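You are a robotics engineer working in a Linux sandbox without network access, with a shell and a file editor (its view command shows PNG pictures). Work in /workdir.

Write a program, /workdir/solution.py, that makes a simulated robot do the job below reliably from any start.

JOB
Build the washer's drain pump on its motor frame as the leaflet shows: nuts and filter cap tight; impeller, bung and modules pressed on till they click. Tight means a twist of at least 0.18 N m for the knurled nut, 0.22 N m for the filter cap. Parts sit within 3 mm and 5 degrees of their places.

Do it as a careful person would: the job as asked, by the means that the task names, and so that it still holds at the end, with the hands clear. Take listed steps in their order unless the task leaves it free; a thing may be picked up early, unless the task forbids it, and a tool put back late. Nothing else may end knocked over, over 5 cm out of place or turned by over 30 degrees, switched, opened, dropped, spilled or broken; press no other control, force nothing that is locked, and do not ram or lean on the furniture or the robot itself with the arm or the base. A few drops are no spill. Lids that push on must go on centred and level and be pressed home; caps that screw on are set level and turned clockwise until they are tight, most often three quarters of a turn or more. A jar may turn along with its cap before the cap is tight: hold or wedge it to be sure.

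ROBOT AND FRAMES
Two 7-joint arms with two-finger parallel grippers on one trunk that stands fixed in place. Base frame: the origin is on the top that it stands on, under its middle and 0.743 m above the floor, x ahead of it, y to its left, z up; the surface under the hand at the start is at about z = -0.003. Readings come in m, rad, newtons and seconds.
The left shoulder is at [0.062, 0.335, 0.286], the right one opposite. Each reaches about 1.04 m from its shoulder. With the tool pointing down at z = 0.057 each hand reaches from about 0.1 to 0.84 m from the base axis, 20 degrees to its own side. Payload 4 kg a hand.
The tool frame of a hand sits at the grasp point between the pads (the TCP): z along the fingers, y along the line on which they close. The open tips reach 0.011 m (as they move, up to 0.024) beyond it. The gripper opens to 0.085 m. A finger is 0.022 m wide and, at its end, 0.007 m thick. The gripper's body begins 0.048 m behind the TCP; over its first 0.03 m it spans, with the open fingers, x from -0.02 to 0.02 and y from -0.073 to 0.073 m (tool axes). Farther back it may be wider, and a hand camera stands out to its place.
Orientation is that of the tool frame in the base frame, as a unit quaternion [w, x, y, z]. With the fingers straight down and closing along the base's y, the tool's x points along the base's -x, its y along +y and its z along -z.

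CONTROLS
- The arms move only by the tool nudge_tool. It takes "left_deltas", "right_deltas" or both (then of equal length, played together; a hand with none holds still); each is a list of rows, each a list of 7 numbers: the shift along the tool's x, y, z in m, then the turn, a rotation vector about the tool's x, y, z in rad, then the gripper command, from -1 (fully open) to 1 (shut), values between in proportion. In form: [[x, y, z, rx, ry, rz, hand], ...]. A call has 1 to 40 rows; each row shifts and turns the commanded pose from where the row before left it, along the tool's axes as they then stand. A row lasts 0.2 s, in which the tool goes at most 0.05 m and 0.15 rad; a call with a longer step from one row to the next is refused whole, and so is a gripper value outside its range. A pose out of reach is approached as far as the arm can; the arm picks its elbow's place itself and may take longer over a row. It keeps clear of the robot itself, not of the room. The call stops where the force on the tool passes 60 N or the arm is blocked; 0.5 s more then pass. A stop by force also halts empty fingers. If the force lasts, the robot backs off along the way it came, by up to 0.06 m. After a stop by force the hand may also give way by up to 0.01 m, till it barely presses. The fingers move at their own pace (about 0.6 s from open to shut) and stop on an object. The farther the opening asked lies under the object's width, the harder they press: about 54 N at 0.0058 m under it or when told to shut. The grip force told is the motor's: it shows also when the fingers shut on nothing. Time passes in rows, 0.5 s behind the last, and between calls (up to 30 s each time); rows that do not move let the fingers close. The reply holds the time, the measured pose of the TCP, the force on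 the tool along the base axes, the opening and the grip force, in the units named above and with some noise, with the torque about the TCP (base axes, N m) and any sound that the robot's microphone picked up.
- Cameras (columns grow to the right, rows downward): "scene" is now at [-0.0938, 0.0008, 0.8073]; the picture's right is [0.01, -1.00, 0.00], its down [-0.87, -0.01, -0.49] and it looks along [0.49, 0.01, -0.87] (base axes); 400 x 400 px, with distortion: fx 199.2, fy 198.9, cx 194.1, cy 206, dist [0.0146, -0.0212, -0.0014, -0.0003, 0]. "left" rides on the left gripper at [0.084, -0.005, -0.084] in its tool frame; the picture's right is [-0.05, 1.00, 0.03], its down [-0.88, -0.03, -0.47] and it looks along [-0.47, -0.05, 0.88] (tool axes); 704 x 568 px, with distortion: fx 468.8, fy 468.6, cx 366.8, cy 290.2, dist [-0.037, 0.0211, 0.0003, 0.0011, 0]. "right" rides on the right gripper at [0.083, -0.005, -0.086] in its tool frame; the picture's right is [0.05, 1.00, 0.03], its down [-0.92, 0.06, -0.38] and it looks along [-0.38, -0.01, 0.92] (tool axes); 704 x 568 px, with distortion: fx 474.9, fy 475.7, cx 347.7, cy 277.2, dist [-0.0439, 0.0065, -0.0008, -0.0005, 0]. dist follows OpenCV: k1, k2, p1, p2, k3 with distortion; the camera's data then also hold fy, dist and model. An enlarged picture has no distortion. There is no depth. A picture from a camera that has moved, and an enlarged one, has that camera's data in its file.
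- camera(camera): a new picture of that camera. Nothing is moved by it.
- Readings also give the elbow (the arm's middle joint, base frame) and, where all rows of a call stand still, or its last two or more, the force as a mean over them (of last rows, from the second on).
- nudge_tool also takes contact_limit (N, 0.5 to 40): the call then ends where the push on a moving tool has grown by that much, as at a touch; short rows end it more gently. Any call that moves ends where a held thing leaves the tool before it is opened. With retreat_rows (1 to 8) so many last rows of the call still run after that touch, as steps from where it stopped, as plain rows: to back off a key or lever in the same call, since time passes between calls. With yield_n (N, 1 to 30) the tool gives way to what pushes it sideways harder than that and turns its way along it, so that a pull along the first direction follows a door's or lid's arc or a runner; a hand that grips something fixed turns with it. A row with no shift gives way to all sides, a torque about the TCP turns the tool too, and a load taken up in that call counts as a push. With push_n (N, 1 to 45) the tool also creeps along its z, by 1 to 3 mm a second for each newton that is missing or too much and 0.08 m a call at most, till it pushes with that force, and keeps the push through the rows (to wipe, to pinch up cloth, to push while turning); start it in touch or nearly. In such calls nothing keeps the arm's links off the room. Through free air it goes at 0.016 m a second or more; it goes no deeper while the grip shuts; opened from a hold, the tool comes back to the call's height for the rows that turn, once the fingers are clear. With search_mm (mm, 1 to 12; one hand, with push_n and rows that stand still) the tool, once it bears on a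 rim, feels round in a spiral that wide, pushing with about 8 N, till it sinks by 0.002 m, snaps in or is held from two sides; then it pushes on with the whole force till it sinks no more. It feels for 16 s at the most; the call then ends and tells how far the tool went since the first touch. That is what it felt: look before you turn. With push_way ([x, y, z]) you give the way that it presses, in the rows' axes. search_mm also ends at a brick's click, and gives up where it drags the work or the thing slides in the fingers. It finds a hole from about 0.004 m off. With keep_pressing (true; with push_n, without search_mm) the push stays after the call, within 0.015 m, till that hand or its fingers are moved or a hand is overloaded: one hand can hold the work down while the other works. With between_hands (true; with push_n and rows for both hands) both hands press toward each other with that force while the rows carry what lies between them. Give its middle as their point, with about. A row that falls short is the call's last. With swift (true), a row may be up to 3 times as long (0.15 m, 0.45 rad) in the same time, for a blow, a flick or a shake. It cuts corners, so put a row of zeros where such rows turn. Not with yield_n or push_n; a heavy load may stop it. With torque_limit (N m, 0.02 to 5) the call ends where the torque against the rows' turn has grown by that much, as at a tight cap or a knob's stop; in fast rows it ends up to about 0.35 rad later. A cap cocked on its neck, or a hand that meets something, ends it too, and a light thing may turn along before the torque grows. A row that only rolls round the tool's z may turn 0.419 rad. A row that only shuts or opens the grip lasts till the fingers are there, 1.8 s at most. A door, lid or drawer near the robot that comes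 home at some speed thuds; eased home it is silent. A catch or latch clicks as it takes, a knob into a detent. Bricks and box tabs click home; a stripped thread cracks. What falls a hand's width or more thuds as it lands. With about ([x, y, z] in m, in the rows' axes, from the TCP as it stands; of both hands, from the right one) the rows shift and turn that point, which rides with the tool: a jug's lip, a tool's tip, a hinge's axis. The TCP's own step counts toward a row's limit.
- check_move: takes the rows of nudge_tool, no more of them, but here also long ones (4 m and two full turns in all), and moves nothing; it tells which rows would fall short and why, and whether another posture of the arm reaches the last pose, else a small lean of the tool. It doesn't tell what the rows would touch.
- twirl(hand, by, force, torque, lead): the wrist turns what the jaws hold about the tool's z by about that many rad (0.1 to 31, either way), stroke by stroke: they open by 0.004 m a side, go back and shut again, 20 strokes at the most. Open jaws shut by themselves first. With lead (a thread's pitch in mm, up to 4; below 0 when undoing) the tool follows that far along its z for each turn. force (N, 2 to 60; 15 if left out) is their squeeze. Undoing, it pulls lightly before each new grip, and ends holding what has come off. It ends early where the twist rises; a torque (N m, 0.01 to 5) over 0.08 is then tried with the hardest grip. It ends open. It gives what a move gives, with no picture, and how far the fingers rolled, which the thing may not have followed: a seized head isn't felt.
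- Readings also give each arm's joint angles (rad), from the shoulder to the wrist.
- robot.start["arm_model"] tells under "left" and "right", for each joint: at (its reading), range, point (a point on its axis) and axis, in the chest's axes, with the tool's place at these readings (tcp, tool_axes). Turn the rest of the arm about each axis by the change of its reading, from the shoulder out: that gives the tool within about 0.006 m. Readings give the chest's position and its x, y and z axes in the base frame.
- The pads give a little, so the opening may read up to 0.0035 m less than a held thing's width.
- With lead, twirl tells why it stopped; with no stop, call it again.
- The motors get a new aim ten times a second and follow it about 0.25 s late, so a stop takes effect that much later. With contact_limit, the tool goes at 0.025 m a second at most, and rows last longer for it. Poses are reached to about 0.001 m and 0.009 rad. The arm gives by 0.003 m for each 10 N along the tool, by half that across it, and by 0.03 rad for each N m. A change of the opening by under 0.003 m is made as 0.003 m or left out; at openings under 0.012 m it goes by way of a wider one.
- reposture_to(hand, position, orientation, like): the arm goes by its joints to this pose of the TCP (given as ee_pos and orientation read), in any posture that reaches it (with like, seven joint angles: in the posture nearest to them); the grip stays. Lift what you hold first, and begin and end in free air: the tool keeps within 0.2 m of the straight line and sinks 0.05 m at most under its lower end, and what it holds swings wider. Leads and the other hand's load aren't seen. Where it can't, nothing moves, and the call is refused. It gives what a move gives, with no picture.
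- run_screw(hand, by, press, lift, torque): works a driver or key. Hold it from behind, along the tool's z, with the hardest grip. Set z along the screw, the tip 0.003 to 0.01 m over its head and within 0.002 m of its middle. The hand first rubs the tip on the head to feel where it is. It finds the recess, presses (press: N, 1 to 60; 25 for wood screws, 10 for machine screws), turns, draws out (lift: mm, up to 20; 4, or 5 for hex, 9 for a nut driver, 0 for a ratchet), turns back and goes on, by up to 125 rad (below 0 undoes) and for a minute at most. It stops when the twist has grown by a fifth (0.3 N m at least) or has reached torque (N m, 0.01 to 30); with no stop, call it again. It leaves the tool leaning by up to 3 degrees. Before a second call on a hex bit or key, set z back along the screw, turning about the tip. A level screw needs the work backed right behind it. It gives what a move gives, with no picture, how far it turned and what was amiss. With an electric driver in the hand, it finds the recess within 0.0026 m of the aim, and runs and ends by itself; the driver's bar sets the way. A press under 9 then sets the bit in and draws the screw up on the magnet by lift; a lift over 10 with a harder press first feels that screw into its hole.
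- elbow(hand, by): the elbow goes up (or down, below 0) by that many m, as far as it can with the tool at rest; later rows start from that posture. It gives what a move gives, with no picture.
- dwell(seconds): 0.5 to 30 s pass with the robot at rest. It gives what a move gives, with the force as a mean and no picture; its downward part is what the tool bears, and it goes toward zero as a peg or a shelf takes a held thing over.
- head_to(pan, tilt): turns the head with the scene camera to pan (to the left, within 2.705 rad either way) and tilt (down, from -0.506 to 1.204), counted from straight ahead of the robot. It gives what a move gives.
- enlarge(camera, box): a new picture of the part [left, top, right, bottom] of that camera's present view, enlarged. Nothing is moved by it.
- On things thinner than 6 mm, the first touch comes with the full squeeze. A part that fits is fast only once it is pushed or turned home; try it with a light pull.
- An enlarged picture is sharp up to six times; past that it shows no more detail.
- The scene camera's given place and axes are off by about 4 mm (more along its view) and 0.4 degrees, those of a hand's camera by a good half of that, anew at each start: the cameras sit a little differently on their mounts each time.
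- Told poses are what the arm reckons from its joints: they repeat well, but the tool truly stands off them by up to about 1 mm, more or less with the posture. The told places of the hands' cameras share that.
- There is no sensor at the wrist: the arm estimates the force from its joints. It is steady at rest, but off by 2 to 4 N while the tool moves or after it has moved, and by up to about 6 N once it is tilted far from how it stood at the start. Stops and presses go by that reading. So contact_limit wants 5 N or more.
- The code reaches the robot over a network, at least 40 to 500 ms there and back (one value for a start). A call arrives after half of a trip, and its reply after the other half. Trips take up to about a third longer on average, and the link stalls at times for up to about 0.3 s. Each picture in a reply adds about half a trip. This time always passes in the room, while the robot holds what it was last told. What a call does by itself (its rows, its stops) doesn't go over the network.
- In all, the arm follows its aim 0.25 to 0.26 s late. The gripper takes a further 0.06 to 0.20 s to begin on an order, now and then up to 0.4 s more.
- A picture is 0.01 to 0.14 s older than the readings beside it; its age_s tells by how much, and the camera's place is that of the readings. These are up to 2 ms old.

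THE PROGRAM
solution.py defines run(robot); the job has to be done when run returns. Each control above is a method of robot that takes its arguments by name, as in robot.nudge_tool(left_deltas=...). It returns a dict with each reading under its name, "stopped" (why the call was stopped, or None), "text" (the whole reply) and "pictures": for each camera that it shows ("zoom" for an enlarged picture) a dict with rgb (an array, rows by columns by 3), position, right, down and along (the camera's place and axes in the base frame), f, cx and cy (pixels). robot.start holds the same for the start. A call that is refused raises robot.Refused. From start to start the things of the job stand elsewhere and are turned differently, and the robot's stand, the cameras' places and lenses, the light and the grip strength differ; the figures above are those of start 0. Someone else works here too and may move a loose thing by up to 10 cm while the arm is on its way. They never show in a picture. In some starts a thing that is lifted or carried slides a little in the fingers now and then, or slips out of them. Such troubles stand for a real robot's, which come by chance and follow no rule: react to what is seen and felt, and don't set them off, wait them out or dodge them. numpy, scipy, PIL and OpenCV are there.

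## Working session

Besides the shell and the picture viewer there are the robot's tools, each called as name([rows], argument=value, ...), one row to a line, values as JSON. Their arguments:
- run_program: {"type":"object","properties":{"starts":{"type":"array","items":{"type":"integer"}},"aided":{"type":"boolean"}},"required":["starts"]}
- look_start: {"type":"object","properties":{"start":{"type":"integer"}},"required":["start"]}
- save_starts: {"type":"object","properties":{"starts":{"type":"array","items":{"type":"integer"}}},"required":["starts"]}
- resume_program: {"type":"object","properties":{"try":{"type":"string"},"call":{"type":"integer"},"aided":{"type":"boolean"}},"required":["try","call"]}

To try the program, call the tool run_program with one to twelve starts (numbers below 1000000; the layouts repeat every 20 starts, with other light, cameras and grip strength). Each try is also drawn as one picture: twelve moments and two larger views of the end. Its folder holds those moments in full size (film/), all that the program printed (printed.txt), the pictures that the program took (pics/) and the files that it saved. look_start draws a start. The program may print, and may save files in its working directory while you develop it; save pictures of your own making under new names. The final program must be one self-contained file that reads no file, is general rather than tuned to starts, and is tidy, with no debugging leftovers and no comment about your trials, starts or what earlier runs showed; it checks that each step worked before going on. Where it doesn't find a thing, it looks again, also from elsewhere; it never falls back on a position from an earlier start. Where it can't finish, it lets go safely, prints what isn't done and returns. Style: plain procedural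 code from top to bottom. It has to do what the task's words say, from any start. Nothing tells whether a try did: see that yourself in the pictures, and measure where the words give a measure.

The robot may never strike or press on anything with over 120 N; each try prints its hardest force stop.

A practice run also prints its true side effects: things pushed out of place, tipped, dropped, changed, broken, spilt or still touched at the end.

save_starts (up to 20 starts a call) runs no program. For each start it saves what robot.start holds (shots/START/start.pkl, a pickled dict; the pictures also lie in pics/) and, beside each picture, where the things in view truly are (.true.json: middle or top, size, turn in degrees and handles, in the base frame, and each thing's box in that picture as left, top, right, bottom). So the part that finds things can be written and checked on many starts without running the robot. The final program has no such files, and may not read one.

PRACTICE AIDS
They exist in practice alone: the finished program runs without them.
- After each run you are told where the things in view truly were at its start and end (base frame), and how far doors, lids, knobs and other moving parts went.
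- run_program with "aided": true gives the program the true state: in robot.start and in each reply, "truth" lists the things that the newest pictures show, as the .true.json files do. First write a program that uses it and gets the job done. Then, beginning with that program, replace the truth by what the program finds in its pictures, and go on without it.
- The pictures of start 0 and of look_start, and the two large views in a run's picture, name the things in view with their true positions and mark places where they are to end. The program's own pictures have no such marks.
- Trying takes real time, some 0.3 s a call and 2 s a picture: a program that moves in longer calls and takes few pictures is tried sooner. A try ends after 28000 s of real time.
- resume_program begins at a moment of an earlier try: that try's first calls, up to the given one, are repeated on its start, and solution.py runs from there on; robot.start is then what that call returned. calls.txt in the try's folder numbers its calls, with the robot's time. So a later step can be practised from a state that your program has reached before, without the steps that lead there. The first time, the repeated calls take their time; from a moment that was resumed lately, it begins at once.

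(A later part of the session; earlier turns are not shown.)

```bash
cd /workdir; cat > dev/ov.sh <<'E'
#!/bin/bash
# overview of troubles in a batch
for d in /workdir/runs/$1_*; do echo "## $(basename $d) $(tail -1 $d/notes.txt | cut -c1-14) $(cat $d/printed.txt | tail -1 | cut -c1-90)"; grep -E '!!!!|@@@@|REFUSED|check_move|blocked at|leant|askew' $d/notes.txt | grep -v -E "on purpose|left the tool" | sed 's/  */ /g; s/\[ /[/g; s/ \]/]/g; s/ [0-9]*s\]/]/; s/!!!! TROUBLE\( the\)*/!/; s/ out of the fingers//; s/@@@@ DROP \([a-z-]*\).*/@\1/; s/askew \(0...\).*/askew \1/' | cut -c1-${2:-80} | tr '\n' ' '; echo; done
E
dev/ov.sh 031
```

```text
## 031_start0 [118 223s] !!! Gave up, as neither hand gets at the rotor. Not fitted: rotor, coil, coil, plate, gasket, 
[103] @rotor [107] ! rotor slipped [118] ! neither hand gets at the rotor [118] ! neither hand gets at the rotor [118] ! neither hand gets at the rotor [118] ! neither hand gets at the rotor [118] ! neither hand gets at the rotor [118] ! neither hand gets at the rotor [118] ! neither hand gets at the rotor [118] ! neither hand gets at the rotor 
## 031_start1 [424 771s] !!! Gave up, as the plate is not between the fingers. Not fitted: plate, gasket, seal, impelle
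[105] @rotor [109] ! rotor slipped [204] @coil [208] ! coil slipped [288] @coil [292] ! coil slipped [342] @plate [346] ! plate slipped [361] ! plate is not between the fingers [370] ! plate is not between the fingers [379] ! plate is not between the fingers [388] ! plate is not between the fingers [397] ! plate is not between the fingers [406] ! plate is not between the fingers [415] ! plate is not between the fingers [424] ! plate is not between the fingers 
## 031_start11 [751 1415s] !! Gave up, as neither hand gets at the buffer. Not fitted: buffer, nut, nut, filter, cap, ca
[106] @rotor [110] ! rotor slipped [187] @coil [191] ! coil slipped [202] askew 0.96 [249] @coil [253] ! coil slipped [300] ! plate is not where it was [324] @plate [328] ! plate slipped [412] @gasket [420] ! gasket slipped [474] @seal [478] ! seal slipped [562] @impeller [566] ! impeller slipped [613] ! housing is not where it was [633] @housing [637] ! housing slipped [682] @buffer [686] ! buffer slipped [741] @buffer [745] ! buffer slipped [751] ! neither hand gets at the buffer [751] ! neither hand gets at the buffer [751] ! neither hand gets at the buffer [751] ! neither hand gets at the buffer [751] ! neither hand gets at the buffer [751] ! neither hand gets at the buffer [751] ! neither hand gets at the buffer [751] ! neither hand gets at the buffer 
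## 031_start2 [527 1412s] !! Gave up, as neither hand gets at the coil. Not fitted: coil, plate, gasket, seal, impeller
[104] @rotor [108] ! rotor slipped [207] @coil [211] ! coil slipped [337] ! no grasp takes the coil to its seat [369] ! coil is not where it was [477] @coil [481] ! coil slipped [497] ! coil is not where it was [511] ! coil is not where it was [527] ! neither hand gets at the coil [527] ! neither hand gets at the coil [527] ! neither hand gets at the coil [527] ! neither hand gets at the coil [527] ! neither hand gets at the coil [527] ! neither hand gets at the coil 
## 031_start4 [429 717s] !!! Gave up, as the plate is not between the fingers. Not fitted: plate, gasket, seal, impelle
[105] @rotor [109] ! rotor slipped [182] @coil [186] ! coil slipped [286] @coil [290] ! coil slipped [344] @plate [348] ! plate slipped [366] ! plate is not between the fingers [375] ! plate is not between the fingers [384] ! plate is not between the fingers [393] ! plate is not between the fingers [402] ! plate is not between the fingers [411] ! plate is not between the fingers [420] ! plate is not between the fingers [429] ! plate is not between the fingers 
## 031_start5 [1614 3734s] ! Gave up, as no grasp takes the impeller to its seat. Not fitted: impeller, housing, buffer
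[106] @rotor [110] ! rotor slipped [169] ! rotor is not where it was [219] ! rotor slipped [314] @coil [318] ! coil slipped [375] @coil [379] ! coil slipped [480] @plate [484] ! plate slipped [530] @gasket [547] ! gasket is not where it was [593] ! seal is not between the fingers [598] ! seal is not where it was [626] @seal [631] ! seal slipped [693] @impeller [697] ! impeller slipped [831] ! no grasp takes the impeller to its seat [945] ! no grasp takes the impeller to its seat [1059] ! no grasp takes the impeller to its seat [1169] ! no grasp takes the impeller to its seat [1279] ! no grasp takes the impeller to its seat [1394] ! no grasp takes the impeller to its seat [1504] ! no grasp takes the impeller to its seat [1614] ! no grasp takes the impeller to its seat 
## 031_start6 [427 736s] !!! Gave up, as the plate is not where it was. Not fitted: plate, gasket, seal, impeller, hous
[104] @rotor [108] ! rotor slipped [202] @coil [206] ! coil slipped [290] @coil [294] ! coil slipped [351] @plate [355] ! plate slipped [369] blocked at [0.69 0.09 5.05] [370] ! fingers met something on the way to the plate [379] ! plate is not between the fingers [388] ! plate is not between the fingers [397] ! plate is not between the fingers [406] ! plate is not between the fingers [415] ! plate is not between the fingers [424] ! plate is not between the fingers [427] ! plate is not where it was 
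## 031_start9 [1533 3106s] s Gave up, as the impeller does not go on. Not fitted: impeller, housing, buffer, buffer, nu
[106] @rotor [110] ! rotor slipped [177] ! coil is not where it was [234] @coil [238] ! coil slipped [293] @coil [297] ! coil slipped [379] @plate [383] ! plate slipped [430] @gasket [434] ! gasket slipped [485] @seal [489] ! seal slipped [614] ! no grasp takes the seal to its seat [736] ! no grasp takes the seal to its seat [839] @impeller [843] ! impeller slipped [1014] ! impeller does not go on [1091] ! impeller does not go on [1162] ! impeller does not go on [1235] ! impeller does not go on [1310] ! impeller does not go on [1381] ! impeller does not go on [1452] ! impeller does not go on [1527] ! impeller does not go on 
```

```bash
cd /workdir && ls && wc -l src/*.py dev/*.py && cat mk && cat dev/wrap.py && cat dev/drop.py
```

```text
__pycache__
dev
ex
mk
pics
res
runs
shots
solution.py
src
start0
tmp
   161 src/10_geom.py
    78 src/20_parts.py
    25 src/25_hand.py
   113 src/30_fit.py
   234 src/35_find.py
   115 src/37_map.py
   234 src/40_motion.py
    58 src/50_look.py
   134 src/60_survey.py
   151 src/70_plan.py
    99 src/80_track.py
   158 src/85_hold.py
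   269 src/90_fit.py
    88 dev/base0.py
    16 dev/c.py
    36 dev/cal.py
    26 dev/col0.py
    89 dev/dims.py
    28 dev/dims2.py
    14 dev/drop.py
    16 dev/e1.py
    23 dev/e2.py
    36 dev/e3.py
    41 dev/e4.py
    20 dev/e5.py
    21 dev/e6.py
    23 dev/e7.py
    35 dev/e8.py
    26 dev/e9.py
     7 dev/ed.py
    20 dev/hand.py
    12 dev/holds.py
    45 dev/lib.py
    15 dev/mont.py
    19 dev/show.py
    15 dev/stat.py
     8 dev/t1.py
    12 dev/t10.py
    21 dev/t11.py
    11 dev/t12.py
    19 dev/t13.py
    27 dev/t14.py
    23 dev/t15.py
    20 dev/t16.py
    10 dev/t17.py
    15 dev/t18.py
    11 dev/t19.py
     8 dev/t2.py
    11 dev/t20.py
    12 dev/t3.py
     8 dev/t4.py
    13 dev/t5.py
    18 dev/t6.py
    10 dev/t7.py
    18 dev/t8.py
    16 dev/t9.py
    43 dev/tri.py
     8 dev/truth.py
    37 dev/wrap.py
    16 dev/x1.py
  2895 total
#!/bin/bash
# mk [stop] [resume checkpoint]
cd /workdir; cat src/*.py dev/wrap.py > solution.py
[ -n "$1" ] && echo "_STOP=$1" >> solution.py
[ -n "$2" ] && echo "_RESUME='/workdir/runs/$2'" >> solution.py
python -m py_compile solution.py


# ---- dev logging wrapper
import pickle as _pickle, time as _time, os as _os, copy as _copy
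np.set_printoptions(precision=2,suppress=True,linewidth=200)
_LOG=open('log.pkl','wb'); _NOTES=open('notes.txt','w'); _N=[0]
def note(*a):
    print(f"[{_N[0]} {state['reply']['time_s']:.0f}s]",*a,file=_NOTES,flush=True)
_STD=('time_s','left_','right_','chest','head','left j','right j')
def extra(r): return [l for l in r['text'].split('\n') if not l.startswith(_STD)]
def checkpoint():
    k=sum(bool(p.get('fitted')) for p in parts)
    _pickle.dump((world,arms,parts,{n:state[n] for n in ('cameras','chest')},_N[0]),open(f'ck{k:02d}.pkl','wb')); note('CHECKPOINT',k)
    if k>=_STOP: raise _Done()
class _Done(BaseException): pass
_RESUME=None; _STOP=99
def resumed(): return bool(_RESUME)
_wake=wake
def wake(robot):
    if not _RESUME: return _wake(robot)
    w,a,p,st,_N[0]=_pickle.load(open(_RESUME,'rb')); world['blue side']=1; world.update(w); arms.update(a); parts[:]=p; [q.setdefault('examined',q['kind'] not in MODULES) for q in p]; state.update(st,robot=robot,reply=robot.start)
    if 'time_s' not in robot.start: call('dwell',seconds=0.5)
def _pack(r):
    r=dict(r); r['pictures']={k:dict(p,rgb=cv2.imencode('.png',np.asarray(p['rgb']),[cv2.IMWRITE_PNG_COMPRESSION,1])[1]) for k,p in r.get('pictures',{}).items()}; return r
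class _Spy:
    def __init__(s,r): s.r=r; s.start=r.start; s.Refused=r.Refused; _pickle.dump(('start',{},_pack(r.start)),_LOG)
    def __getattr__(s,n):
        def f(**k):
            _N[0]+=1
            try: r=getattr(s.r,n)(**k)
            except s.r.Refused as e: _pickle.dump((n,k,str(e)),_LOG); note('REFUSED',n,e); raise
            _pickle.dump((n,k,_pack(r)),_LOG); _LOG.flush(); return r
        return f
_run=run
def run(robot):
    try: _run(_Spy(robot))
    except _Done: pass

# ---- dev: drop each listed part once while it is carried
_rng=np.random.default_rng()
_dropped=set(); _cruise=cruise; _fit_part=fit_part
def cruise(hand,poses,opening=None):
    hold=arms[hand]['hold']
    k=hold and [i for i,p in enumerate(parts) if p is hold['part']][0]
    if not hold or k in _dropped or k not in _DROP or length((poses[-1]-aim(hand))[:2,3])<0.05: return _cruise(hand,poses,opening)
    _dropped.add(k); r=int(_rng.integers(0,max(1,int(0.7*len(poses))))); closed=arms[hand]['opening']
    poses=poses[:r+3]; rows=rows_for(hand,poses)
    for row in rows[r:]: row[6]=1-2*min(hold['width']+0.016,OPEN)/OPEN
    call('nudge_tool',**{f'{hand}_deltas':rows[:40]}); reckon_aim(hand,True)
    note('@@@@ DROP',hold['part']['kind'],tool(hand)[:3,3],state['reply'].get('heard')); grip(hand,closed); hold['gone']=True
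    raise Trouble('dropped on purpose')
```

```bash
cd /workdir && cat src/10_geom.py src/20_parts.py src/25_hand.py
```

```text
from contextlib import suppress

import cv2
import numpy as np
from scipy import ndimage
from scipy.optimize import least_squares
from scipy.spatial.transform import Rotation

MM = 0.001
X, Y, Z = np.eye(3)
HANDS = ("left", "right")


# ---------------------------------------------------------------- poses (4 x 4 matrices)

def turn(vector):
    return cv2.Rodrigues(np.asarray(vector, float))[0]


def turn_vector(matrix):
    return Rotation.from_matrix(matrix[:3, :3]).as_rotvec()


def pose(place=(0, 0, 0), axes=np.eye(3)):
    result = np.eye(4)
    result[:3, :3], result[:3, 3] = axes, place
    return result


def spin(vector):
    return pose(axes=turn(vector))


def inverse(a):
    return pose(-a[:3, :3].T @ a[:3, 3], a[:3, :3].T)


def apply(a, points):
    return points @ a[:3, :3].T + a[:3, 3]


def raised(a, height):
    return pose(height * Z) @ a


def yaw_of(a):
    return np.arctan2(a[1, 0], a[0, 0])


def wrap(angle, period=2 * np.pi):
    return (angle + period / 2) % period - period / 2


def length(vectors):
    return np.linalg.norm(vectors, axis=-1)


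def unit(vectors):
    return vectors / (length(vectors)[..., None] + 1e-12)


def gap(a, b):
    """Distance and angle between two poses."""
    return length(a[:3, 3] - b[:3, 3]), length(turn_vector(inverse(a) @ b))


# ---------------------------------------------------------------- shapes
# A shape is a list of convex solids. Each has corner points, bounding planes, the planes of
# its bore (if any) and rims: closed runs of points that show as edges from one side.

def circle(radius, height, count=40):
    angles = np.arange(count) * 2 * np.pi / count
    return np.c_[radius * np.cos(angles), radius * np.sin(angles), np.full(count, float(height))]


def oblong(half_x, half_y, height):
    return np.array([[half_x, half_y, height], [-half_x, half_y, height],
                     [-half_x, -half_y, height], [half_x, -half_y, height]], float)


def walls(outline):
    normals = unit(np.cross(np.roll(outline, -1, 0) - outline, Z))
    return np.c_[normals, -(normals * outline).sum(1)]


def solid(points, outline, low, high, bore, rims, at):
    planes = np.vstack([walls(outline), [0, 0, 1, -high], [0, 0, -1, low]])
    body = dict(points=np.vstack(points), planes=planes, rims=rims,
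                bore=np.zeros((0, 4)) if bore is None else walls(bore))
    return placed([body], pose((*at, 0)))


def disc(radius, low, high, bevel=0.0, bore=0.0, at=(0, 0)):
    points = [circle(radius - bevel, low), circle(radius, low + bevel),
              circle(radius, high - bevel), circle(radius - bevel, high)]
    rims = []
    for height, side in ((high, 1), (low, -1)):
        rings = {(radius, bevel), (radius - bevel, 0.0)} | ({(bore, 0.9), (bore + 0.9, 0.0)} if bore else set())
        rims += [(circle(size, height - side * sunk), side * Z) for size, sunk in sorted(rings)]
    return solid(points, circle(radius - bevel / 2, 0, 20), low, high,
                 circle(1.02 * bore + 0.9, 0, 20) if bore else None, rims, at)


def block(size_x, size_y, low, high, rounding=0.0, hole=(0, 0), at=(0, 0)):
    half_x, half_y = size_x / 2 - rounding, size_y / 2 - rounding
    core = np.vstack([oblong(half_x, half_y, low + rounding), oblong(half_x, half_y, high - rounding)])
    ball = np.vstack([circle(np.cos(a), np.sin(a), 12) for a in np.radians(range(-90, 91, 30))])
    points = (core[:, None] + rounding * ball).reshape(-1, 3) if rounding else core
    edge = 0.7 * rounding
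    rims = []
    for height, side in ((high, 1), (low, -1)):
        if rounding < 0.7:
            rims.append((oblong(half_x + edge, half_y + edge, height - side * (rounding - edge)), side * Z))
        if hole[0]:
            rims.append((oblong(hole[0] / 2, hole[1] / 2, height), side * Z))
    return solid([points], oblong(half_x + edge, half_y + edge, 0), low + rounding - edge,
                 high - rounding + edge, oblong(hole[0] / 2, hole[1] / 2, 0) if hole[0] else None, rims, at)


def placed(shape, a, scale=1.0):
    a = a * [scale, scale, scale, 1]
    back = np.linalg.inv(a)

    def moved(planes):
        return planes @ back / length(planes @ back[:, :3])[:, None]
    return [dict(points=apply(a, body["points"]), planes=moved(body["planes"]), bore=moved(body["bore"]),
                 rims=[(apply(a, rim), a[:3, :3] @ side / scale) for rim, side in body["rims"]])
            for body in shape]


def pair(shape):
    """The shape and its mirror image across the plane x = 0."""
    return shape + placed(shape, pose(axes=np.diag([-1, 1, 1])))


def corners(shape):
    return np.vstack([body["points"] for body in shape])


def hidden(points, eye, shape, owner=None):
    """Which points the solids hide from the eye; owner names a solid that a point ignores."""
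    result = np.zeros(len(points), bool)
    rays = unit(eye - points)
    for index, body in enumerate(shape):
        middle = body["points"].mean(0)
        reach = length(body["points"] - middle).max()
        near = ~result & (length(np.cross(middle - points, rays)) < reach)
        near = np.flatnonzero(near if owner is None else near & (owner != index))
        normals, offsets = body["planes"][:, :3], body["planes"][:, 3] + 0.08 * MM
        slope = rays[near] @ normals.T + 1e-12
        crossing = -(points[near] @ normals.T + offsets) / slope
        enters = np.where(slope < 0, crossing, 0).max(1, initial=0)
        leaves = np.where(slope > 0, crossing, 9).min(1, initial=9)
        blocked = leaves > enters
        if len(body["bore"]):
            ends = points[near] + np.array([enters, leaves])[..., None] * rays[near]
            blocked &= (ends @ body["bore"][:, :3].T + body["bore"][:, 3]).max((0, 2), initial=0) > 0.08 * MM
        result[near] = blocked
    return result


# ---------------------------------------------------------------- the kit
# Sizes are in mm at scale 1. Each part stands on z = 0 the way up that it is fitted. The
# frame's x runs to the right along its length, its y to the back, away from the sockets.

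def ring(radius, bore, height):
    return disc(radius, 0, height, 0.5, bore)


SLOPE = np.radians(61)
SHAPES = {
    "frame": (block(209.2, 117.4, 0, 10, 1, at=(0, -9.1)) + block(156, 58, 10, 24, 0.5) + disc(3, 23, 42, 0.9)
              + pair(disc(3.7, 10, 11.3, at=(95, 40)) + disc(3.7, 10, 11.3, at=(95, -58.1))
                     + block(13, 13, 22, 54, 1.2, at=(29.7, 0)) + disc(7, 24, 56, at=(66, 0))
                     + disc(3, 55, 101.5, 0.8, at=(66, 0)) + block(26, 20, 10, 20, 1, at=(40, -55))
                     + block(9.3, 3.5, 19, 30, 0.7, at=(40, -55)))),
    "leaflet": placed(block(424, 304, -4, 0, at=(0, 152)), pose(2 * Z, turn(SLOPE * X))),
    "rotor": disc(11.5, 0, 29, 1) + disc(4, 28, 55, 0.5) + disc(3, 54, 64, 0.9),
    "coil": (block(28.2, 28.2, 0, 1.8, 0.3, (16.3, 16.3)) + block(27.1, 27.1, 1.8, 26.2, 0.3, (16.3, 16.3))
             + block(28.2, 28.2, 26.2, 28, 0.3, (16.3, 16.3))),
    "plate": block(158, 58, 0, 8, 0.3) + disc(19.4, 7, 21, 0.5, 16.6) + pair(disc(10, 7, 16, 0.5, 3.5, at=(66, 0))),
    "gasket": ring(28, 20, 8),
    "seal": ring(11, 4.3, 11),
    "impeller": disc(7.5, 0, 14, 1) + block(31, 3, 0.6, 12.6, 0.7) + block(3, 31, 0.6, 12.6, 0.7),
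    "housing": (ring(26, 19.9, 62) + block(156, 22, 0, 6, 0.3) + pair(disc(3.9, 5.9, 6.1, at=(66, 0)))
                + block(18, 30, 1.5, 19.4, 1, at=(0, -37.5)) + disc(4, 18, 29.5, 0.8, at=(0, -45))
                + placed(disc(11, 22, 53.5, 0.5) + disc(12, 46, 49), pose(30 * Z, turn(-np.pi / 2 * X)))),
    "buffer": ring(9, 3.5, 9),
    "nut": disc(13, 4.5, 15, 0.5, 3.4) + disc(7, 0, 5, 0.5, 3.4),
    "filter": disc(18.8, 0, 45, 1),
    "cap": disc(29.5, 0, 28, 1) + block(43.3, 12, 27, 42, 2),
    "capacitor": block(22, 15, 0, 26, 1.9),
    "cut-out": block(22, 15, 0, 26, 1.9),
    "bung": disc(8, 0, 18, 1),
}

# Ranges of hue (degrees), colour strength and brightness, all taken against the bench top.
ANY = (-999, 999)
PAINTS = {
    "red": ((0, 58), (0.45, 9), ANY),
    "copper": ((10, 62), (0.3, 9), (-9, -0.1)),
    "orange": ((38, 82), (0.45, 9), ANY),
    "yellow": ((63, 96), (0.3, 9), ANY),
    "brass": ((56, 94), (0.3, 9), ANY),
    "green": ((140, 220), (0.1, 0.5), (-9, -0.2)),
    "teal": ((186, 225), (0.28, 9), ANY),
    "blue": ((222, 262), (0.25, 9), ANY),
    "card": ((30, 95), (0.2, 9), ANY),
    "wood": ((15, 95), (0.11, 0.7), (-0.14, 9)),
    "cream": ((40, 130), (0.09, 0.35), (0, 9)),
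    "white": (ANY, (-9, 0.3), (0.14, 9)),
    "black": (ANY, (-9, 0.17), (-9, -0.42)),
}

# Per kind: its paints, how far its edges count without them, the width and height of the patch
# that it makes from above, the share of a turn after which it looks the same (0 if it is round),
# and which of its own directions may point down when it lies on the bench.
KINDS = {
    "frame": dict(paints="green", plain=0.6, patch=(190, 10), period=1, downs=[-Z]),
    "cap": dict(paints="blue", plain=0, patch=(58, 22), period=1 / 2, downs=[-Z, X, Y]),
    "gasket": dict(paints="red", plain=0, patch=(80, 5), period=0, downs=[-Z]),
    "capacitor": dict(paints="blue", plain=0, patch=(23, 10), period=1 / 2, downs=[Y, X, -Z]),
    "cut-out": dict(paints="red", plain=0, patch=(23, 10), period=1 / 2, downs=[Y, X, -Z]),
    "seal": dict(paints="teal", plain=0, patch=(22, 7), period=0, downs=[-Z, Y]),
    "bung": dict(paints="orange", plain=0.1, patch=(16, 12), period=0, downs=[-Z, Y]),
    "impeller": dict(paints="yellow", plain=0.2, patch=(22, 10), period=1 / 4, downs=[-Z, Z, unit(X + Y)]),
    "nut": dict(paints="brass", plain=0.2, patch=(26, 12), period=0, downs=[-Z, Z, Y]),
    "coil": dict(paints="copper cream white", plain=0.4, patch=(30, 20), period=1 / 4, downs=[-Z, Y]),
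    "plate": dict(paints="cream white", plain=0.7, patch=(100, 12), period=1 / 2, downs=[-Z]),
    "filter": dict(paints="white", plain=0.8, patch=(38, 36), period=0, downs=[-Z, Y]),
    "rotor": dict(paints="black", plain=0.2, patch=(23, 18), period=0, downs=[-Z, Y]),
    "buffer": dict(paints="black", plain=0.2, patch=(18, 6), period=0, downs=[-Z, Y]),
    "housing": dict(paints="black", plain=1.1, patch=(44, 50), period=1, downs=[-Z]),
}
MODULES = ("capacitor", "cut-out")
CLICKS = MODULES + ("impeller", "bung")
THREADS = {"nut": (1.0, 0.33), "cap": (3.0, 0.38)}


def tip_reach(opening):
    """How far the finger tips stand beyond the TCP at this opening."""
    return np.sqrt(0.0575 ** 2 - (opening / 2 - 0.0057) ** 2) - 0.033


def finger_shape(opening):
    """Both fingers with their links, in the tool's frame."""
    tip, pad = tip_reach(opening) / MM, opening / 2 / MM
    knuckle, root = np.array([0, pad + 25.5, tip - 51]), np.array([0, 53 + 0.25 * pad, -66 - 0.5 * pad])
    along = unit(knuckle - root)
    finger = (block(22, 7.5, tip - 38, tip, at=(0, pad + 3.75))
              + block(15, 8, tip - 40, tip - 6, at=(0, pad + 10))
              + block(31, 17, -62, tip - 36, at=(0, pad + 7.5))
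              + placed(block(30, 16, -8, length(knuckle - root) + 8),
                       pose(root, np.array([X, np.cross(along, X), along]).T)))
    return placed(finger + placed(finger, spin(np.pi * Z)), np.eye(4), MM)


def wrist_shape(mount):
    """The gripper's body, the wrist and what rides on them, in the tool's frame."""
    body = (block(42, 100, -100, -58) + disc(44, -330, -98) + block(24, 40, -126, -86, at=(-45, 0))
            + block(50, 100, -165, -125, at=(55, 0)) + block(50, 12, -130, -100, at=(60, 0)))
    return placed(body, np.eye(4), MM) + placed(block(28, 28, -32, -2), mount, MM)
```

```bash
cd /workdir && cat src/30_fit.py src/35_find.py src/37_map.py
```

```text
# ---------------------------------------------------------------- fitting shapes to pictures
# A view holds an undistorted picture, its lens (f, centre) and the camera's pose (eye).

def tones(rgb):
    """Log brightness and two log colour ratios; shade changes only the first of them."""
    red, green, blue = np.moveaxis(np.log(np.asarray(rgb, np.float32) + 20), -1, 0)
    return np.stack([(red + green + blue) / 3, red - green, (red + green) / 2 - blue], -1)


def project(view, points):
    local = apply(inverse(view["eye"]), points)
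    return view["centre"] + view["f"] * local[..., :2] / np.maximum(local[..., 2:], 0.01)


def on_level(view, pixels, height):
    """Where the rays through these pixels meet a level plane."""
    flat = (np.asarray(pixels, float) - view["centre"]) / view["f"]
    rays = flat @ view["eye"][:3, :2].T + view["eye"][:3, 2]
    return view["eye"][:3, 3] + rays * (height - view["eye"][2, 3]) / np.minimum(rays[..., 2:], -0.05)


def in_picture(view, pixels, margin=2):
    return ((pixels >= margin) & (pixels < np.array(view["rgb"].shape[1::-1]) - 1 - margin)).all(-1)


def sample(image, pixels):
    return cv2.remap(image, np.asarray(pixels, np.float32), None, cv2.INTER_LINEAR,
                     borderMode=cv2.BORDER_REPLICATE)


def edges_of(view, shape, covers, spacing):
    """Visible points along a shape's edges, their normals in the picture, and which lie on outlines."""
    eye = view["eye"][:3, 3]
    points, normals, owner = [], [], []
    for index, body in enumerate(shape):
        hull = cv2.convexHull(project(view, body["points"]).astype(np.float32), returnPoints=False)
        runs = [(body["points"][hull[:, 0]], index)]
        runs += [(rim, -1) for rim, side in body["rims"] if side @ unit(eye - rim.mean(0)) > 0.2]
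        for run_points, whose in runs:
            closed = np.vstack([run_points, run_points[:1]])
            steps = np.diff(project(view, closed), axis=0)
            way = np.r_[0, np.cumsum(length(steps))]
            count = int(np.clip(way[-1] * length(closed[0] - eye) / view["f"] / spacing, 8, 400))
            stops = np.interp((np.arange(count) + 0.5) / count * way[-1], way, np.arange(len(way)))
            first = np.minimum(stops.astype(int), len(steps) - 1)
            points.append(closed[first] + (stops - first)[:, None] * (closed[first + 1] - closed[first]))
            normals.append(unit(steps[first][:, ::-1] * [1, -1]))
            owner.append(np.full(count, whose))
    points, normals, owner = np.vstack(points), np.vstack(normals), np.concatenate(owner)
    seen = in_picture(view, project(view, points))
    seen[seen] = ~hidden(points[seen], eye, shape + covers + view["fingers"], owner[seen])
    return points[seen], normals[seen], owner[seen] >= 0


def nearest_edges(view, pixels, normals, reach):
    """Offsets along the normals to the likeliest edges in the picture, and their strengths (0 to 1)."""
    stride = max(1.0, reach / 6)
    offsets = np.arange(-int(2 * reach / stride) - 3, int(2 * reach / stride) + 4) * stride
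    line = pixels[:, None] + offsets[:, None] * normals[:, None]
    sideways = (normals[:, ::-1] * [1, -1])[:, None] * stride
    profile = np.mean([sample(view["tones"], line + k * sideways) for k in (-2.4, -1.2, 0, 1.2, 2.4)], 0)
    slope = length((profile[:, 2:] - profile[:, :-2]) * [1, 1.3, 1.3])
    before, middle, after = slope[:, :-2], slope[:, 1:-1], slope[:, 2:]
    strength = middle ** 2 / (middle ** 2 + 0.05 ** 2)
    merit = strength * middle ** 0.3 * np.exp(-0.5 * (offsets[2:-2] / reach) ** 2)
    merit *= (middle >= before) & (middle > after)
    best = np.arange(len(pixels)), merit.argmax(1)
    shift = 0.5 * (after - before)[best] / np.maximum((2 * middle - before - after)[best], 1e-6)
    return offsets[2:-2][best[1]] + stride * np.clip(shift, -0.5, 0.5), strength[best] * (merit[best] > 0)


def fit(views, shape, start, play, covers=(), reach=2 * MM, axes=np.eye(3), pivot=None):
    """Refine a shape's pose on the edges in the views. play gives how far it may be off: shifts
    along and turns about the given axes. Returns the pose and the share of its outline that was met."""
    result = start.copy()
    middle = (corners(shape).min(0) + corners(shape).max(0)) / 2 if pivot is None else pivot
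    spacing = max(0.6 * MM, length(corners(shape) - middle).max() / 55)
    play = np.maximum(play, 1e-7)
    both = np.kron(np.eye(2), axes)
    reaches = [r for r in reach * 0.7 ** np.arange(12) if r > 0.2 * MM] + [0.18 * MM] * 2
    support = 0.0
    for reach in reaches:
        centre = apply(result, middle)
        rows = []
        for view in views:
            points, normals, outline = edges_of(view, placed(shape, result), list(covers), spacing)
            if len(points) < 8:
                continue
            local = apply(inverse(view["eye"]), points)
            pixel = local[:, 2] / view["f"]
            width = max(reach / pixel.mean(), 1.0)
            offset, strength = nearest_edges(view, project(view, points), normals, width)
            way = np.c_[normals, -(normals * local[:, :2]).sum(1) / local[:, 2]] @ view["eye"][:3, :3].T
            rows.append(np.c_[np.c_[way, np.cross(points - centre, way)] @ both, offset * pixel,
                              width * pixel, strength, outline])
        if not rows:
            return start, 0.0
        rows = np.vstack(rows)
        slopes, (offset, width, strength, outline) = rows[:, :6], rows[:, 6:].T
        drift = np.r_[centre - apply(start, middle), turn_vector(result @ inverse(start))] @ both
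        step = np.zeros(6)
        for tolerance in (1.5, 0.8, 0.5, 0.5):
            agree = strength / (1 + ((offset - slopes @ step) / (tolerance * width)) ** 2) ** 2
            weights = agree * (0.5 + 0.5 * outline) * spacing / (3 * MM) / (0.05 * MM + 0.25 * width) ** 2
            step = np.linalg.solve(slopes.T @ (weights[:, None] * slopes) + np.diag(play ** -2.0),
                                   slopes.T @ (weights * offset) - drift / play ** 2)
        met = np.abs(offset - slopes @ step) < np.maximum(width, 0.3 * MM)
        support = (strength * met * outline).sum() / max(outline.sum(), 8)
        step = both @ step
        result = pose(centre + step[:3], turn(step[3:])) @ pose(-centre) @ result
    return result, support


# ---------------------------------------------------------------- finding things on the bench

CORNER = np.array([-0.06, -0.84])
world = dict(level=0.0, scale=0.96, cartons=np.zeros((420, 240), np.float32), frame=pose(-Z), leaflet=[])
parts = []


def shape_of(kind, a=np.eye(4)):
    return placed(SHAPES[kind], a, world["scale"] * MM)


def middle_of(kind):
    return corners(shape_of(kind))[:, 2].max() / 2 * Z


def grid(xs, ys):
    return np.stack(np.meshgrid(xs, ys), -1)


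def against_bench(view):
    """Hue, colour strength and brightness of each pixel, taken against the bench top round it."""
    height, width = view["rgb"].shape[:2]
    small = view["tones"][4::8, 4::8]
    spots = on_level(view, grid(range(4, width, 8), range(4, height, 8)), world["level"])
    inside = 0.02 + ((np.abs(spots[..., 0] - 0.35) < 0.33) & (np.abs(spots[..., 1]) < 0.5))
    inside = inside * (small[..., 0] > np.percentile(small[..., 0], 70) - 0.7)
    tint = np.array([0.03, 0.1])
    for spread in (0.15, 0.1, 0.07, 0.05, 0.04):
        weights = inside * np.exp(-0.5 * (length(small[..., 1:] - tint) / spread) ** 2) + 1e-9
        tint = np.average(small[..., 1:].reshape(-1, 2), 0, weights.ravel())
    light = np.median(small[..., 0][weights > 0.3 * weights.max()])
    blur = min(0.07 * view["f"] / 8 / np.median(length(spots - view["eye"][:3, 3])), 40)
    for _ in range(3):
        share = weights * np.exp(-0.5 * ((small[..., 0] - light) / 0.2) ** 2) + 1e-9
        light = cv2.GaussianBlur(share * small[..., 0], (0, 0), blur) / cv2.GaussianBlur(share, (0, 0), blur)
    colour = view["tones"][..., 1:] - np.float32(tint)
    return np.dstack([np.degrees(np.arctan2(colour[..., 1], colour[..., 0])) % 360, length(colour),
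                      view["tones"][..., 0] - cv2.resize(np.float32(light), (width, height))])


def painted(view, paints):
    """How well each pixel agrees with one of these paints (0 to 1)."""
    if "colours" not in view:
        view["colours"] = against_bench(view)
        detail = length(view["tones"] - cv2.GaussianBlur(view["tones"], (0, 0), 1.5))
        view["detail"] = np.uint8(255 * np.clip(cv2.blur(detail, (5, 5)) / 0.02 - 0.4, 0, 1))
    if paints not in view:
        ranges = np.float32([PAINTS[name] for name in paints.split()])
        inside = [(np.minimum(view["colours"] - low, high - view["colours"]) / np.float32([10, 0.1, 0.16])).min(-1)
                  for low, high in ranges.transpose(0, 2, 1)]
        view[paints] = np.uint8(255 * np.clip(0.5 + np.max(inside, 0), 0, 1))
    return view[paints] / np.float32(255)


def covered(view, pixels, shape, distance=2.0):
    """Which pixels show the shape within that distance of the camera."""
    eye = view["eye"][:3, 3]
    rays = unit((pixels - view["centre"]) / view["f"] @ view["eye"][:3, :2].T + view["eye"][:3, 2])
    return hidden(eye + distance * rays, eye, shape)


def distinct(found, distance, angle):
    """The (pose, score) entries, best first, without those that lie near a better one."""
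    kept = []
    for where, score in sorted(found, key=lambda entry: -entry[1])[:30]:
        if not any(np.less(gap(where, better), (distance, angle)).all() for better, _ in kept):
            kept.append((where, score))
    return kept


def match(view, shape, poses, spread, paints, covers):
    """The poses, each shifted on the bench by up to spread to where its edges fit best; best first."""
    size = length(np.ptp(corners(shape), axis=0))
    middle = apply(poses[0], corners(shape).mean(0))
    pixel = length(middle - view["eye"][:3, 3]) / view["f"]
    step = max(1.0, min(size / 30, 0.001 + size / 80) / pixel)
    slack = int(spread / pixel / step) + 1
    half = int(1.1 * size / pixel / step) + slack
    origin = project(view, middle) - half * step
    window = origin + step * grid(range(2 * half + 1), range(2 * half + 1))
    patch = sample(cv2.blur(view["tones"], (int(step) | 1,) * 2), window) * np.float32([1, 1.3, 1.3])
    slope_y, slope_x = np.gradient(patch, axis=(0, 1))
    field = ((slope_x + 1j * slope_y) ** 2).sum(-1)
    field *= 1 / (np.abs(field) + 0.3 * ndimage.maximum_filter(np.abs(field), 5) + 0.025 ** 2)
    if paints:
        field *= 0.4 + 0.6 * ndimage.maximum_filter(sample(painted(view, paints), window), 5)
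    shifts = grid(range(-slack, slack + 1), range(-slack, slack + 1)).reshape(-1, 2)
    found = []
    for guess in poses:
        points, normals, outline = edges_of(view, placed(shape, guess), covers, 2 * pixel * step)
        cells = np.clip(np.int32((project(view, points) - origin) / step + 0.5), slack, 2 * half - slack)
        weights = (0.3 + 0.7 * outline) * (normals[:, 0] - 1j * normals[:, 1]) ** 2
        scores = (field.ravel()[(shifts[:, None] + cells) @ [1, 2 * half + 1]] @ weights).real
        place = on_level(view, project(view, middle) + step * shifts[scores.argmax()], middle[2])
        found.append((pose(place - middle) @ guess, scores.max() / (np.abs(weights).sum() + 8)))
    return distinct(found, 9, 0.4)


def paint_share(view, shape, paints, covers):
    """How much better the paints fill the shape's outline than its surroundings, and how much of it shows."""
    outline = project(view, corners(shape))
    low, high = outline.min(0) - 0.15 * np.ptp(outline, axis=0), outline.max(0) + 0.15 * np.ptp(outline, axis=0)
    pixels = grid(*np.linspace(low, high, 28).T).reshape(-1, 2)
    inside = covered(view, pixels, shape)
    seen = in_picture(view, pixels) & ~covered(view, pixels, covers + view["fingers"],
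                                               length(corners(shape).mean(0) - view["eye"][:3, 3]))
    values = sample(painted(view, paints), pixels[None])[0]
    shares = [(values * part).sum() / (part.sum() + 3) for part in (seen & inside, seen & ~inside)]
    return shares[0] - 0.7 * shares[1], (seen & inside).sum() / (inside.sum() + 1)


def resting(kind, place, down, yaw):
    """The pose of a part that lies on the bench with this direction of its own down, its middle over the place."""
    axis = np.cross(down, -Z) if abs(down[2]) < 0.99 else X
    axes = turn(yaw * Z) @ turn(unit(axis) * np.arccos(-unit(down)[2]))
    return pose([*(place - axes @ middle_of(kind))[:2], world["level"] - (corners(shape_of(kind)) @ axes[2]).min()], axes)


def stances(kind, place, downs):
    """Poses in which a part may lie at the place."""
    step = np.clip(0.016 / np.ptp(corners(shape_of(kind))), 0.1, 0.27)
    return [resting(kind, place, down, yaw) for down in downs
            for yaw in np.arange(0, 2 * np.pi * (KINDS[kind]["period"] if abs(down[2]) > 0.99 else 1) + 0.01, step)]


def likeness(view, kind, where, support, covers):
    """How well the view shows the part at a pose at which that share of its outline was met (0 to 1)."""
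    share, seen = paint_share(view, shape_of(kind, where), KINDS[kind]["paints"], covers)
    return support * np.clip(KINDS[kind]["plain"] + 1.7 * share, 0, 1) * min(1, 2 * seen)


def locate(view, kind, poses, spread, covers=()):
    """The pose near one of the given ones at which the view shows the part best, and a score (0 to 1)."""
    shape, paints, plain, covers = shape_of(kind), KINDS[kind]["paints"], KINDS[kind]["plain"], list(covers)
    size = length(np.ptp(corners(shape), axis=0))
    lift, tilt = (6 * MM, 0.1) if kind == "plate" else (0.05 * MM, 0.002)
    found = []
    for guess, _ in match(view, shape, poses, spread, plain < 0.5 and paints, covers)[:2]:
        where, support = fit([view], shape, guess, [5 * MM, 5 * MM, lift, tilt, tilt, 0.15], covers, MM + size / 50)
        found.append((where, likeness(view, kind, where, support, covers)))
    return max(found, key=lambda entry: entry[1])


def silhouette(view, shape, margin):
    """Which pixels lie within the outlines of the shape's solids or that many pixels off them."""
    mask = np.zeros(view["rgb"].shape[:2], np.uint8)
    for body in shape:
        cv2.fillConvexPoly(mask, cv2.convexHull(np.int32(project(view, body["points"]))), 1)
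    return cv2.dilate(mask, np.ones((2 * margin + 1,) * 2)) > 0


def seen_from_above(views, paints, height, covers):
    """Spots of a level 4 mm grid over the bench, and the paint that each view shows there (NaN if it does not)."""
    spots = CORNER + 4 * MM * (grid(range(240), range(420)) + 0.25)
    spots = np.dstack([spots, np.full(spots.shape[:2], world["level"] + height)])
    layers = []
    for view in views:
        image = np.where(silhouette(view, covers, 3) | silhouette(view, view["fingers"], 10),
                         np.float32(np.nan), painted(view, paints))
        pixels = project(view, spots)
        layers.append(np.where(in_picture(view, pixels), sample(image, pixels), np.nan))
    return spots, np.array(layers)


def likely_places(views, kind, covers, count):
    """Places where the views show a patch of the part's paint and size; likeliest first."""
    width, height = KINDS[kind]["patch"]
    paint = 0
    for paints, weight in ((KINDS[kind]["paints"], 1), ("detail", KINDS[kind]["plain"] ** 2)):
        spots, layers = seen_from_above(views, paints, height * MM, covers)
        paint += weight * np.nansum(layers, 0) / (np.isfinite(layers).sum(0) + 0.5)
    paint *= world["cartons"] < 0.04
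    merit = ndimage.gaussian_filter(paint, width / 12) - ndimage.gaussian_filter(paint, width / 4)
    peaks = (merit == ndimage.maximum_filter(merit, width // 4 | 1)) & (merit > 0.03)
    peaks &= (np.abs(spots[..., 0] - 0.41) < 0.41) & (np.abs(spots[..., 1]) < 0.66)
    return spots[peaks][np.argsort(-merit[peaks])[:count]]


def clarity(view, place, covers):
    """How well a view shows what lies round a place."""
    points = place + circle(0.025, 0, 8)
    seen = in_picture(view, project(view, points)) & ~hidden(points, view["eye"][:3, 3], covers + view["fingers"])
    return seen.mean() ** 2 * view["f"] / length(place - view["eye"][:3, 3])


def search(views, kind, downs, covers, count):
    """Up to count poses at which the views agree on such a part, with their scores; best first."""
    found = []
    for place in likely_places(views, kind, covers, 12):
        if sum(score > 0.7 for _, score in distinct(found, 0.012, 9)) >= count:
            break
        best = sorted(views, key=lambda view: -clarity(view, place, covers))[:3]
        spread = 0.006 + min(0.25 * np.ptp(corners(shape_of(kind))), 0.03)
        sightings = [locate(view, kind, stances(kind, place, downs), spread, covers) for view in best[:2]]
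        where, score = max(sightings, key=lambda entry: entry[1])
        if score > 0.3:
            scores = sorted(locate(view, kind, [where], 3 * MM, covers)[1] for view in best)
            found.append((where, (scores[-1] + scores[-min(2, len(scores))]) / 2))
    return distinct(found, 0.012, 9)


def likely_points(views, kind, count):
    """Points at any height at which several views show a patch of the part's paint and size; likeliest first."""
    width, points, merits = min(KINDS[kind]["patch"][0], 56), [], []
    for height in np.arange(0.005, 0.17, 0.005):
        spots, layers = seen_from_above(views, KINDS[kind]["paints"], height, [])
        narrow, wide = (ndimage.gaussian_filter(np.nan_to_num(layers), (0, blur, blur)) for blur in (width / 12, width / 4))
        merit = np.where(np.isfinite(layers), narrow - wide, 1).min(0)
        merits.append(merit * (np.isfinite(layers).sum(0) > 1) * (world["cartons"] < 0.04))
        points.append(spots)
    merits = np.array(merits)
    peaks = (merits == ndimage.maximum_filter(merits, (7, 5, 5))) & (merits > 0.02)
    return np.array(points)[peaks][np.argsort(-merits[peaks])[:count]]


def search_askew(views, kind, covers):
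    """The best pose and score for a part that may lie on or against something, any way up."""
    shape, best = shape_of(kind), (None, 0.0)
    middle, size = middle_of(kind), length(np.ptp(corners(shape), axis=0))
    ways = [spin(tilt * axis) @ spin(yaw * Z) @ pose(-middle) for tilt in np.linspace(0, np.pi, 8)
            for axis in circle(1, 0, 1 + int(14 * np.sin(tilt))) for yaw in np.arange(0, 6 * KINDS[kind]["period"] + 0.1, 0.39)]
    for point in likely_points(views, kind, 8):
        clear = sorted(views, key=lambda view: -clarity(view, point, covers))[:3]
        for where, _ in match(clear[0], shape, [pose(point) @ way for way in ways], 0.003 + size / 8,
                              KINDS[kind]["paints"], covers)[:5]:
            for reach in (2 * MM + size / 25, MM + size / 50):
                where, support = fit(clear, shape, where, [8 * MM] * 3 + [0.3] * 3, covers, reach)
            scores = sorted(likeness(view, kind, where, support, covers) for view in clear)
            best = max(best, (where, np.mean(scores[-2:]) + 0.02 * where[2, 2]), key=lambda entry: entry[1])
        if best[1] > 0.7:
            break
    return best


# ---------------------------------------------------------------- what is in the way
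# The bench is mapped as heights over its top, on a grid of 2 mm.

CELL = 2 * MM
MARGINS = np.array([0, 2, 4, 6, 10, 16, 22]) * MM


def rise_across(views, points):
    """How much the brightness rises from column to column of a grid of points, over all rows and views."""
    rises = []
    for view in views:
        pixels = project(view, points)
        light = sample(np.where(silhouette(view, view["fingers"], 10), np.float32(np.nan), view["tones"][..., 0]), pixels)
        light = np.where(in_picture(view, pixels), light, np.nan)
        rises.append(np.tanh(ndimage.correlate1d(light, [-0.5] * 5 + [0] + [0.5] * 5)))
    return np.nansum(rises, (0, 1)) / (np.isfinite(rises).sum((0, 1)) + 5)


def find_leaflet(views):
    """The shape of the leaflet's board, which leans back behind the frame."""
    backs, sides = np.arange(0.07, 0.22, 0.002), np.arange(-0.34, 0.34, 0.002)
    strip = backs[:, None] * Y + np.linspace(-0.12, 0.12, 25)[:, None, None] * X
    turns = [world["frame"] @ spin(angle * Z) for angle in np.arange(-0.2, 0.2, 0.015)]
    rises = np.array([rise_across(views, apply(turned, strip + 2 * MM * Z)) for turned in turns])
    foot = turns[rises.max(1).argmax()] @ pose(backs[rises.max(0).argmax()] * Y)
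    rises = rise_across(views, apply(foot @ spin(SLOPE * X), sides[:, None] * X + np.linspace(0.01, 0.2, 30)[:, None, None] * Y))
    widths = sides - sides[:, None]
    merits = (rises[:, None] - rises) * (np.abs(widths - 0.41) < 0.04)
    left, right = sides[merits.max(1).argmax()], sides[merits.max(0).argmax()]
    return placed(SHAPES["leaflet"], foot @ pose((left + right) / 2 * X), (right - left) / 424)


def carton_heights(views, paints, covers):
    """Heights of the cartons: they stand as high as all views show card, or labels within card."""
    for view in views:
        card = cv2.morphologyEx(np.uint8(painted(view, paints) > 0.5), cv2.MORPH_OPEN, np.ones((3, 3)))
        regions, _ = ndimage.label(~(cv2.dilate(card, np.ones((5, 5))) > 0) & ~silhouette(view, view["fingers"], 8))
        view["carton"] = cv2.erode(np.uint8(255 * ((np.bincount(regions.ravel()) < 28000)[regions] | (regions == 0))),
                                   np.ones((5, 5)))
    standing, heights = True, np.float32(0)
    for height in np.arange(0.003, 0.23, 0.015):
        _, layers = seen_from_above(views, "carton", height, covers)
        standing = standing & ~(layers < 0.5).any(0) & (layers > 0.5).any(0)
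        heights = heights + np.float32(0.015) * standing
    heights = cv2.morphologyEx(heights, cv2.MORPH_CLOSE, np.ones((5, 5)))
    cores = cv2.morphologyEx(np.uint8(heights > 0.04), cv2.MORPH_OPEN, np.ones((9, 9)))
    return cv2.dilate(heights, np.ones((5, 5))) * (heights > 0) * cv2.dilate(cores, np.ones((9, 9)))


def wood_heights(views, covers):
    """Heights of the flat wooden things on the bench."""
    _, layers = seen_from_above(views, "wood", 0.011, covers)
    regions, _ = ndimage.label(np.nansum(layers, 0) > 0.5 * (np.isfinite(layers).sum(0) + 0.5))
    return np.float32(0.012) * ((np.bincount(regions.ravel()) > 12)[regions] & (regions > 0))


def height_map(shape):
    """The heights of cartons and wood with the solids of a shape added."""
    heights = cv2.resize(world["cartons"], None, fx=2, fy=2, interpolation=cv2.INTER_NEAREST)
    for body in shape:
        outline = cv2.convexHull(np.int32((body["points"][:, :2] - CORNER) / CELL + 0.5))
        cells = cv2.findNonZero(cv2.fillConvexPoly(np.zeros(heights.shape, np.uint8), outline, 1))
        if cells is not None:
            (columns, rows), roof = cells[:, 0].T, body["planes"][body["planes"][:, 2] > 0.1]
            tops = (-((CORNER + CELL * cells[:, 0]) @ roof[:, :2].T + roof[:, 3]) / roof[:, 2]).min(1)
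            heights[rows, columns] = np.maximum(heights[rows, columns], tops - world["level"])
    return heights


def things(without=None):
    """The shapes of the frame, the leaflet and every part whose place is known, but for one."""
    known = [part for part in parts if part is not without and part["pose"] is not None]
    return sum((shape_of(part["kind"], part["pose"]) for part in known),
               shape_of("frame", world["frame"]) + world["leaflet"])


def obstacles(without=None):
    """Height maps of the robot's own stands and all things but one, widened by each of the margins."""
    stands = sum((disc(75, 0, 330, at=place[:2] / MM) for place in (shoulder("left"), shoulder("right"), -0.03 * X)), [])
    heights = height_map(things(without) + placed(stands, np.eye(4), MM))
    return np.array([cv2.dilate(heights, cv2.getStructuringElement(cv2.MORPH_ELLIPSE, (2 * cells + 1,) * 2))
                     for cells in np.int32(np.round(MARGINS / CELL))])


def depths_in(maps, points):
    """How far the points lie under the surface of each height map."""
    columns, rows = np.clip(np.int32((points[:, :2] - CORNER) / CELL + 0.5), 0, np.array(maps.shape[:-3:-1]) - 1).T
    return maps[..., rows, columns] + world["level"] - points[:, 2]


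def skin(shape, spacing):
    """Points all over the surface of a shape."""
    points = []
    for body in shape:
        spans = [np.linspace(low, high, int((high - low) / spacing) + 2)
                 for low, high in zip(body["points"].min(0), body["points"].max(0))]
        lattice = np.stack(np.meshgrid(*spans), -1).reshape(-1, 3)
        outside = (lattice @ body["planes"][:, :3].T + body["planes"][:, 3]).max(1)
        points += [lattice[(outside < 0.5 * MM) & (outside > -0.7 * spacing)],
                   body["points"][::1 + len(body["points"]) // 70]]
    return np.vstack(points)


def hand_points(hand, opening):
    return np.vstack([skin(finger_shape(opening), 7 * MM), skin(wrist_shape(arms[hand]["mount"]), 16 * MM)])


def crowding(maps, target, points):
    """How near these points of the tool come to anything at the target: 0 if well clear, from 1 on in touch."""
    wanted = np.interp(-points[:, 2], [0, 0.09], [0.007, 0.026])
    depths = depths_in(maps, apply(target, points))
    near = depths + np.minimum(MARGINS[:, None], wanted - 0.007) > 0
    return (near * np.clip(1 - MARGINS[:, None] / wanted, 0, 1) ** 2).max() + max(depths[0].max(), 0) / 0.01
```

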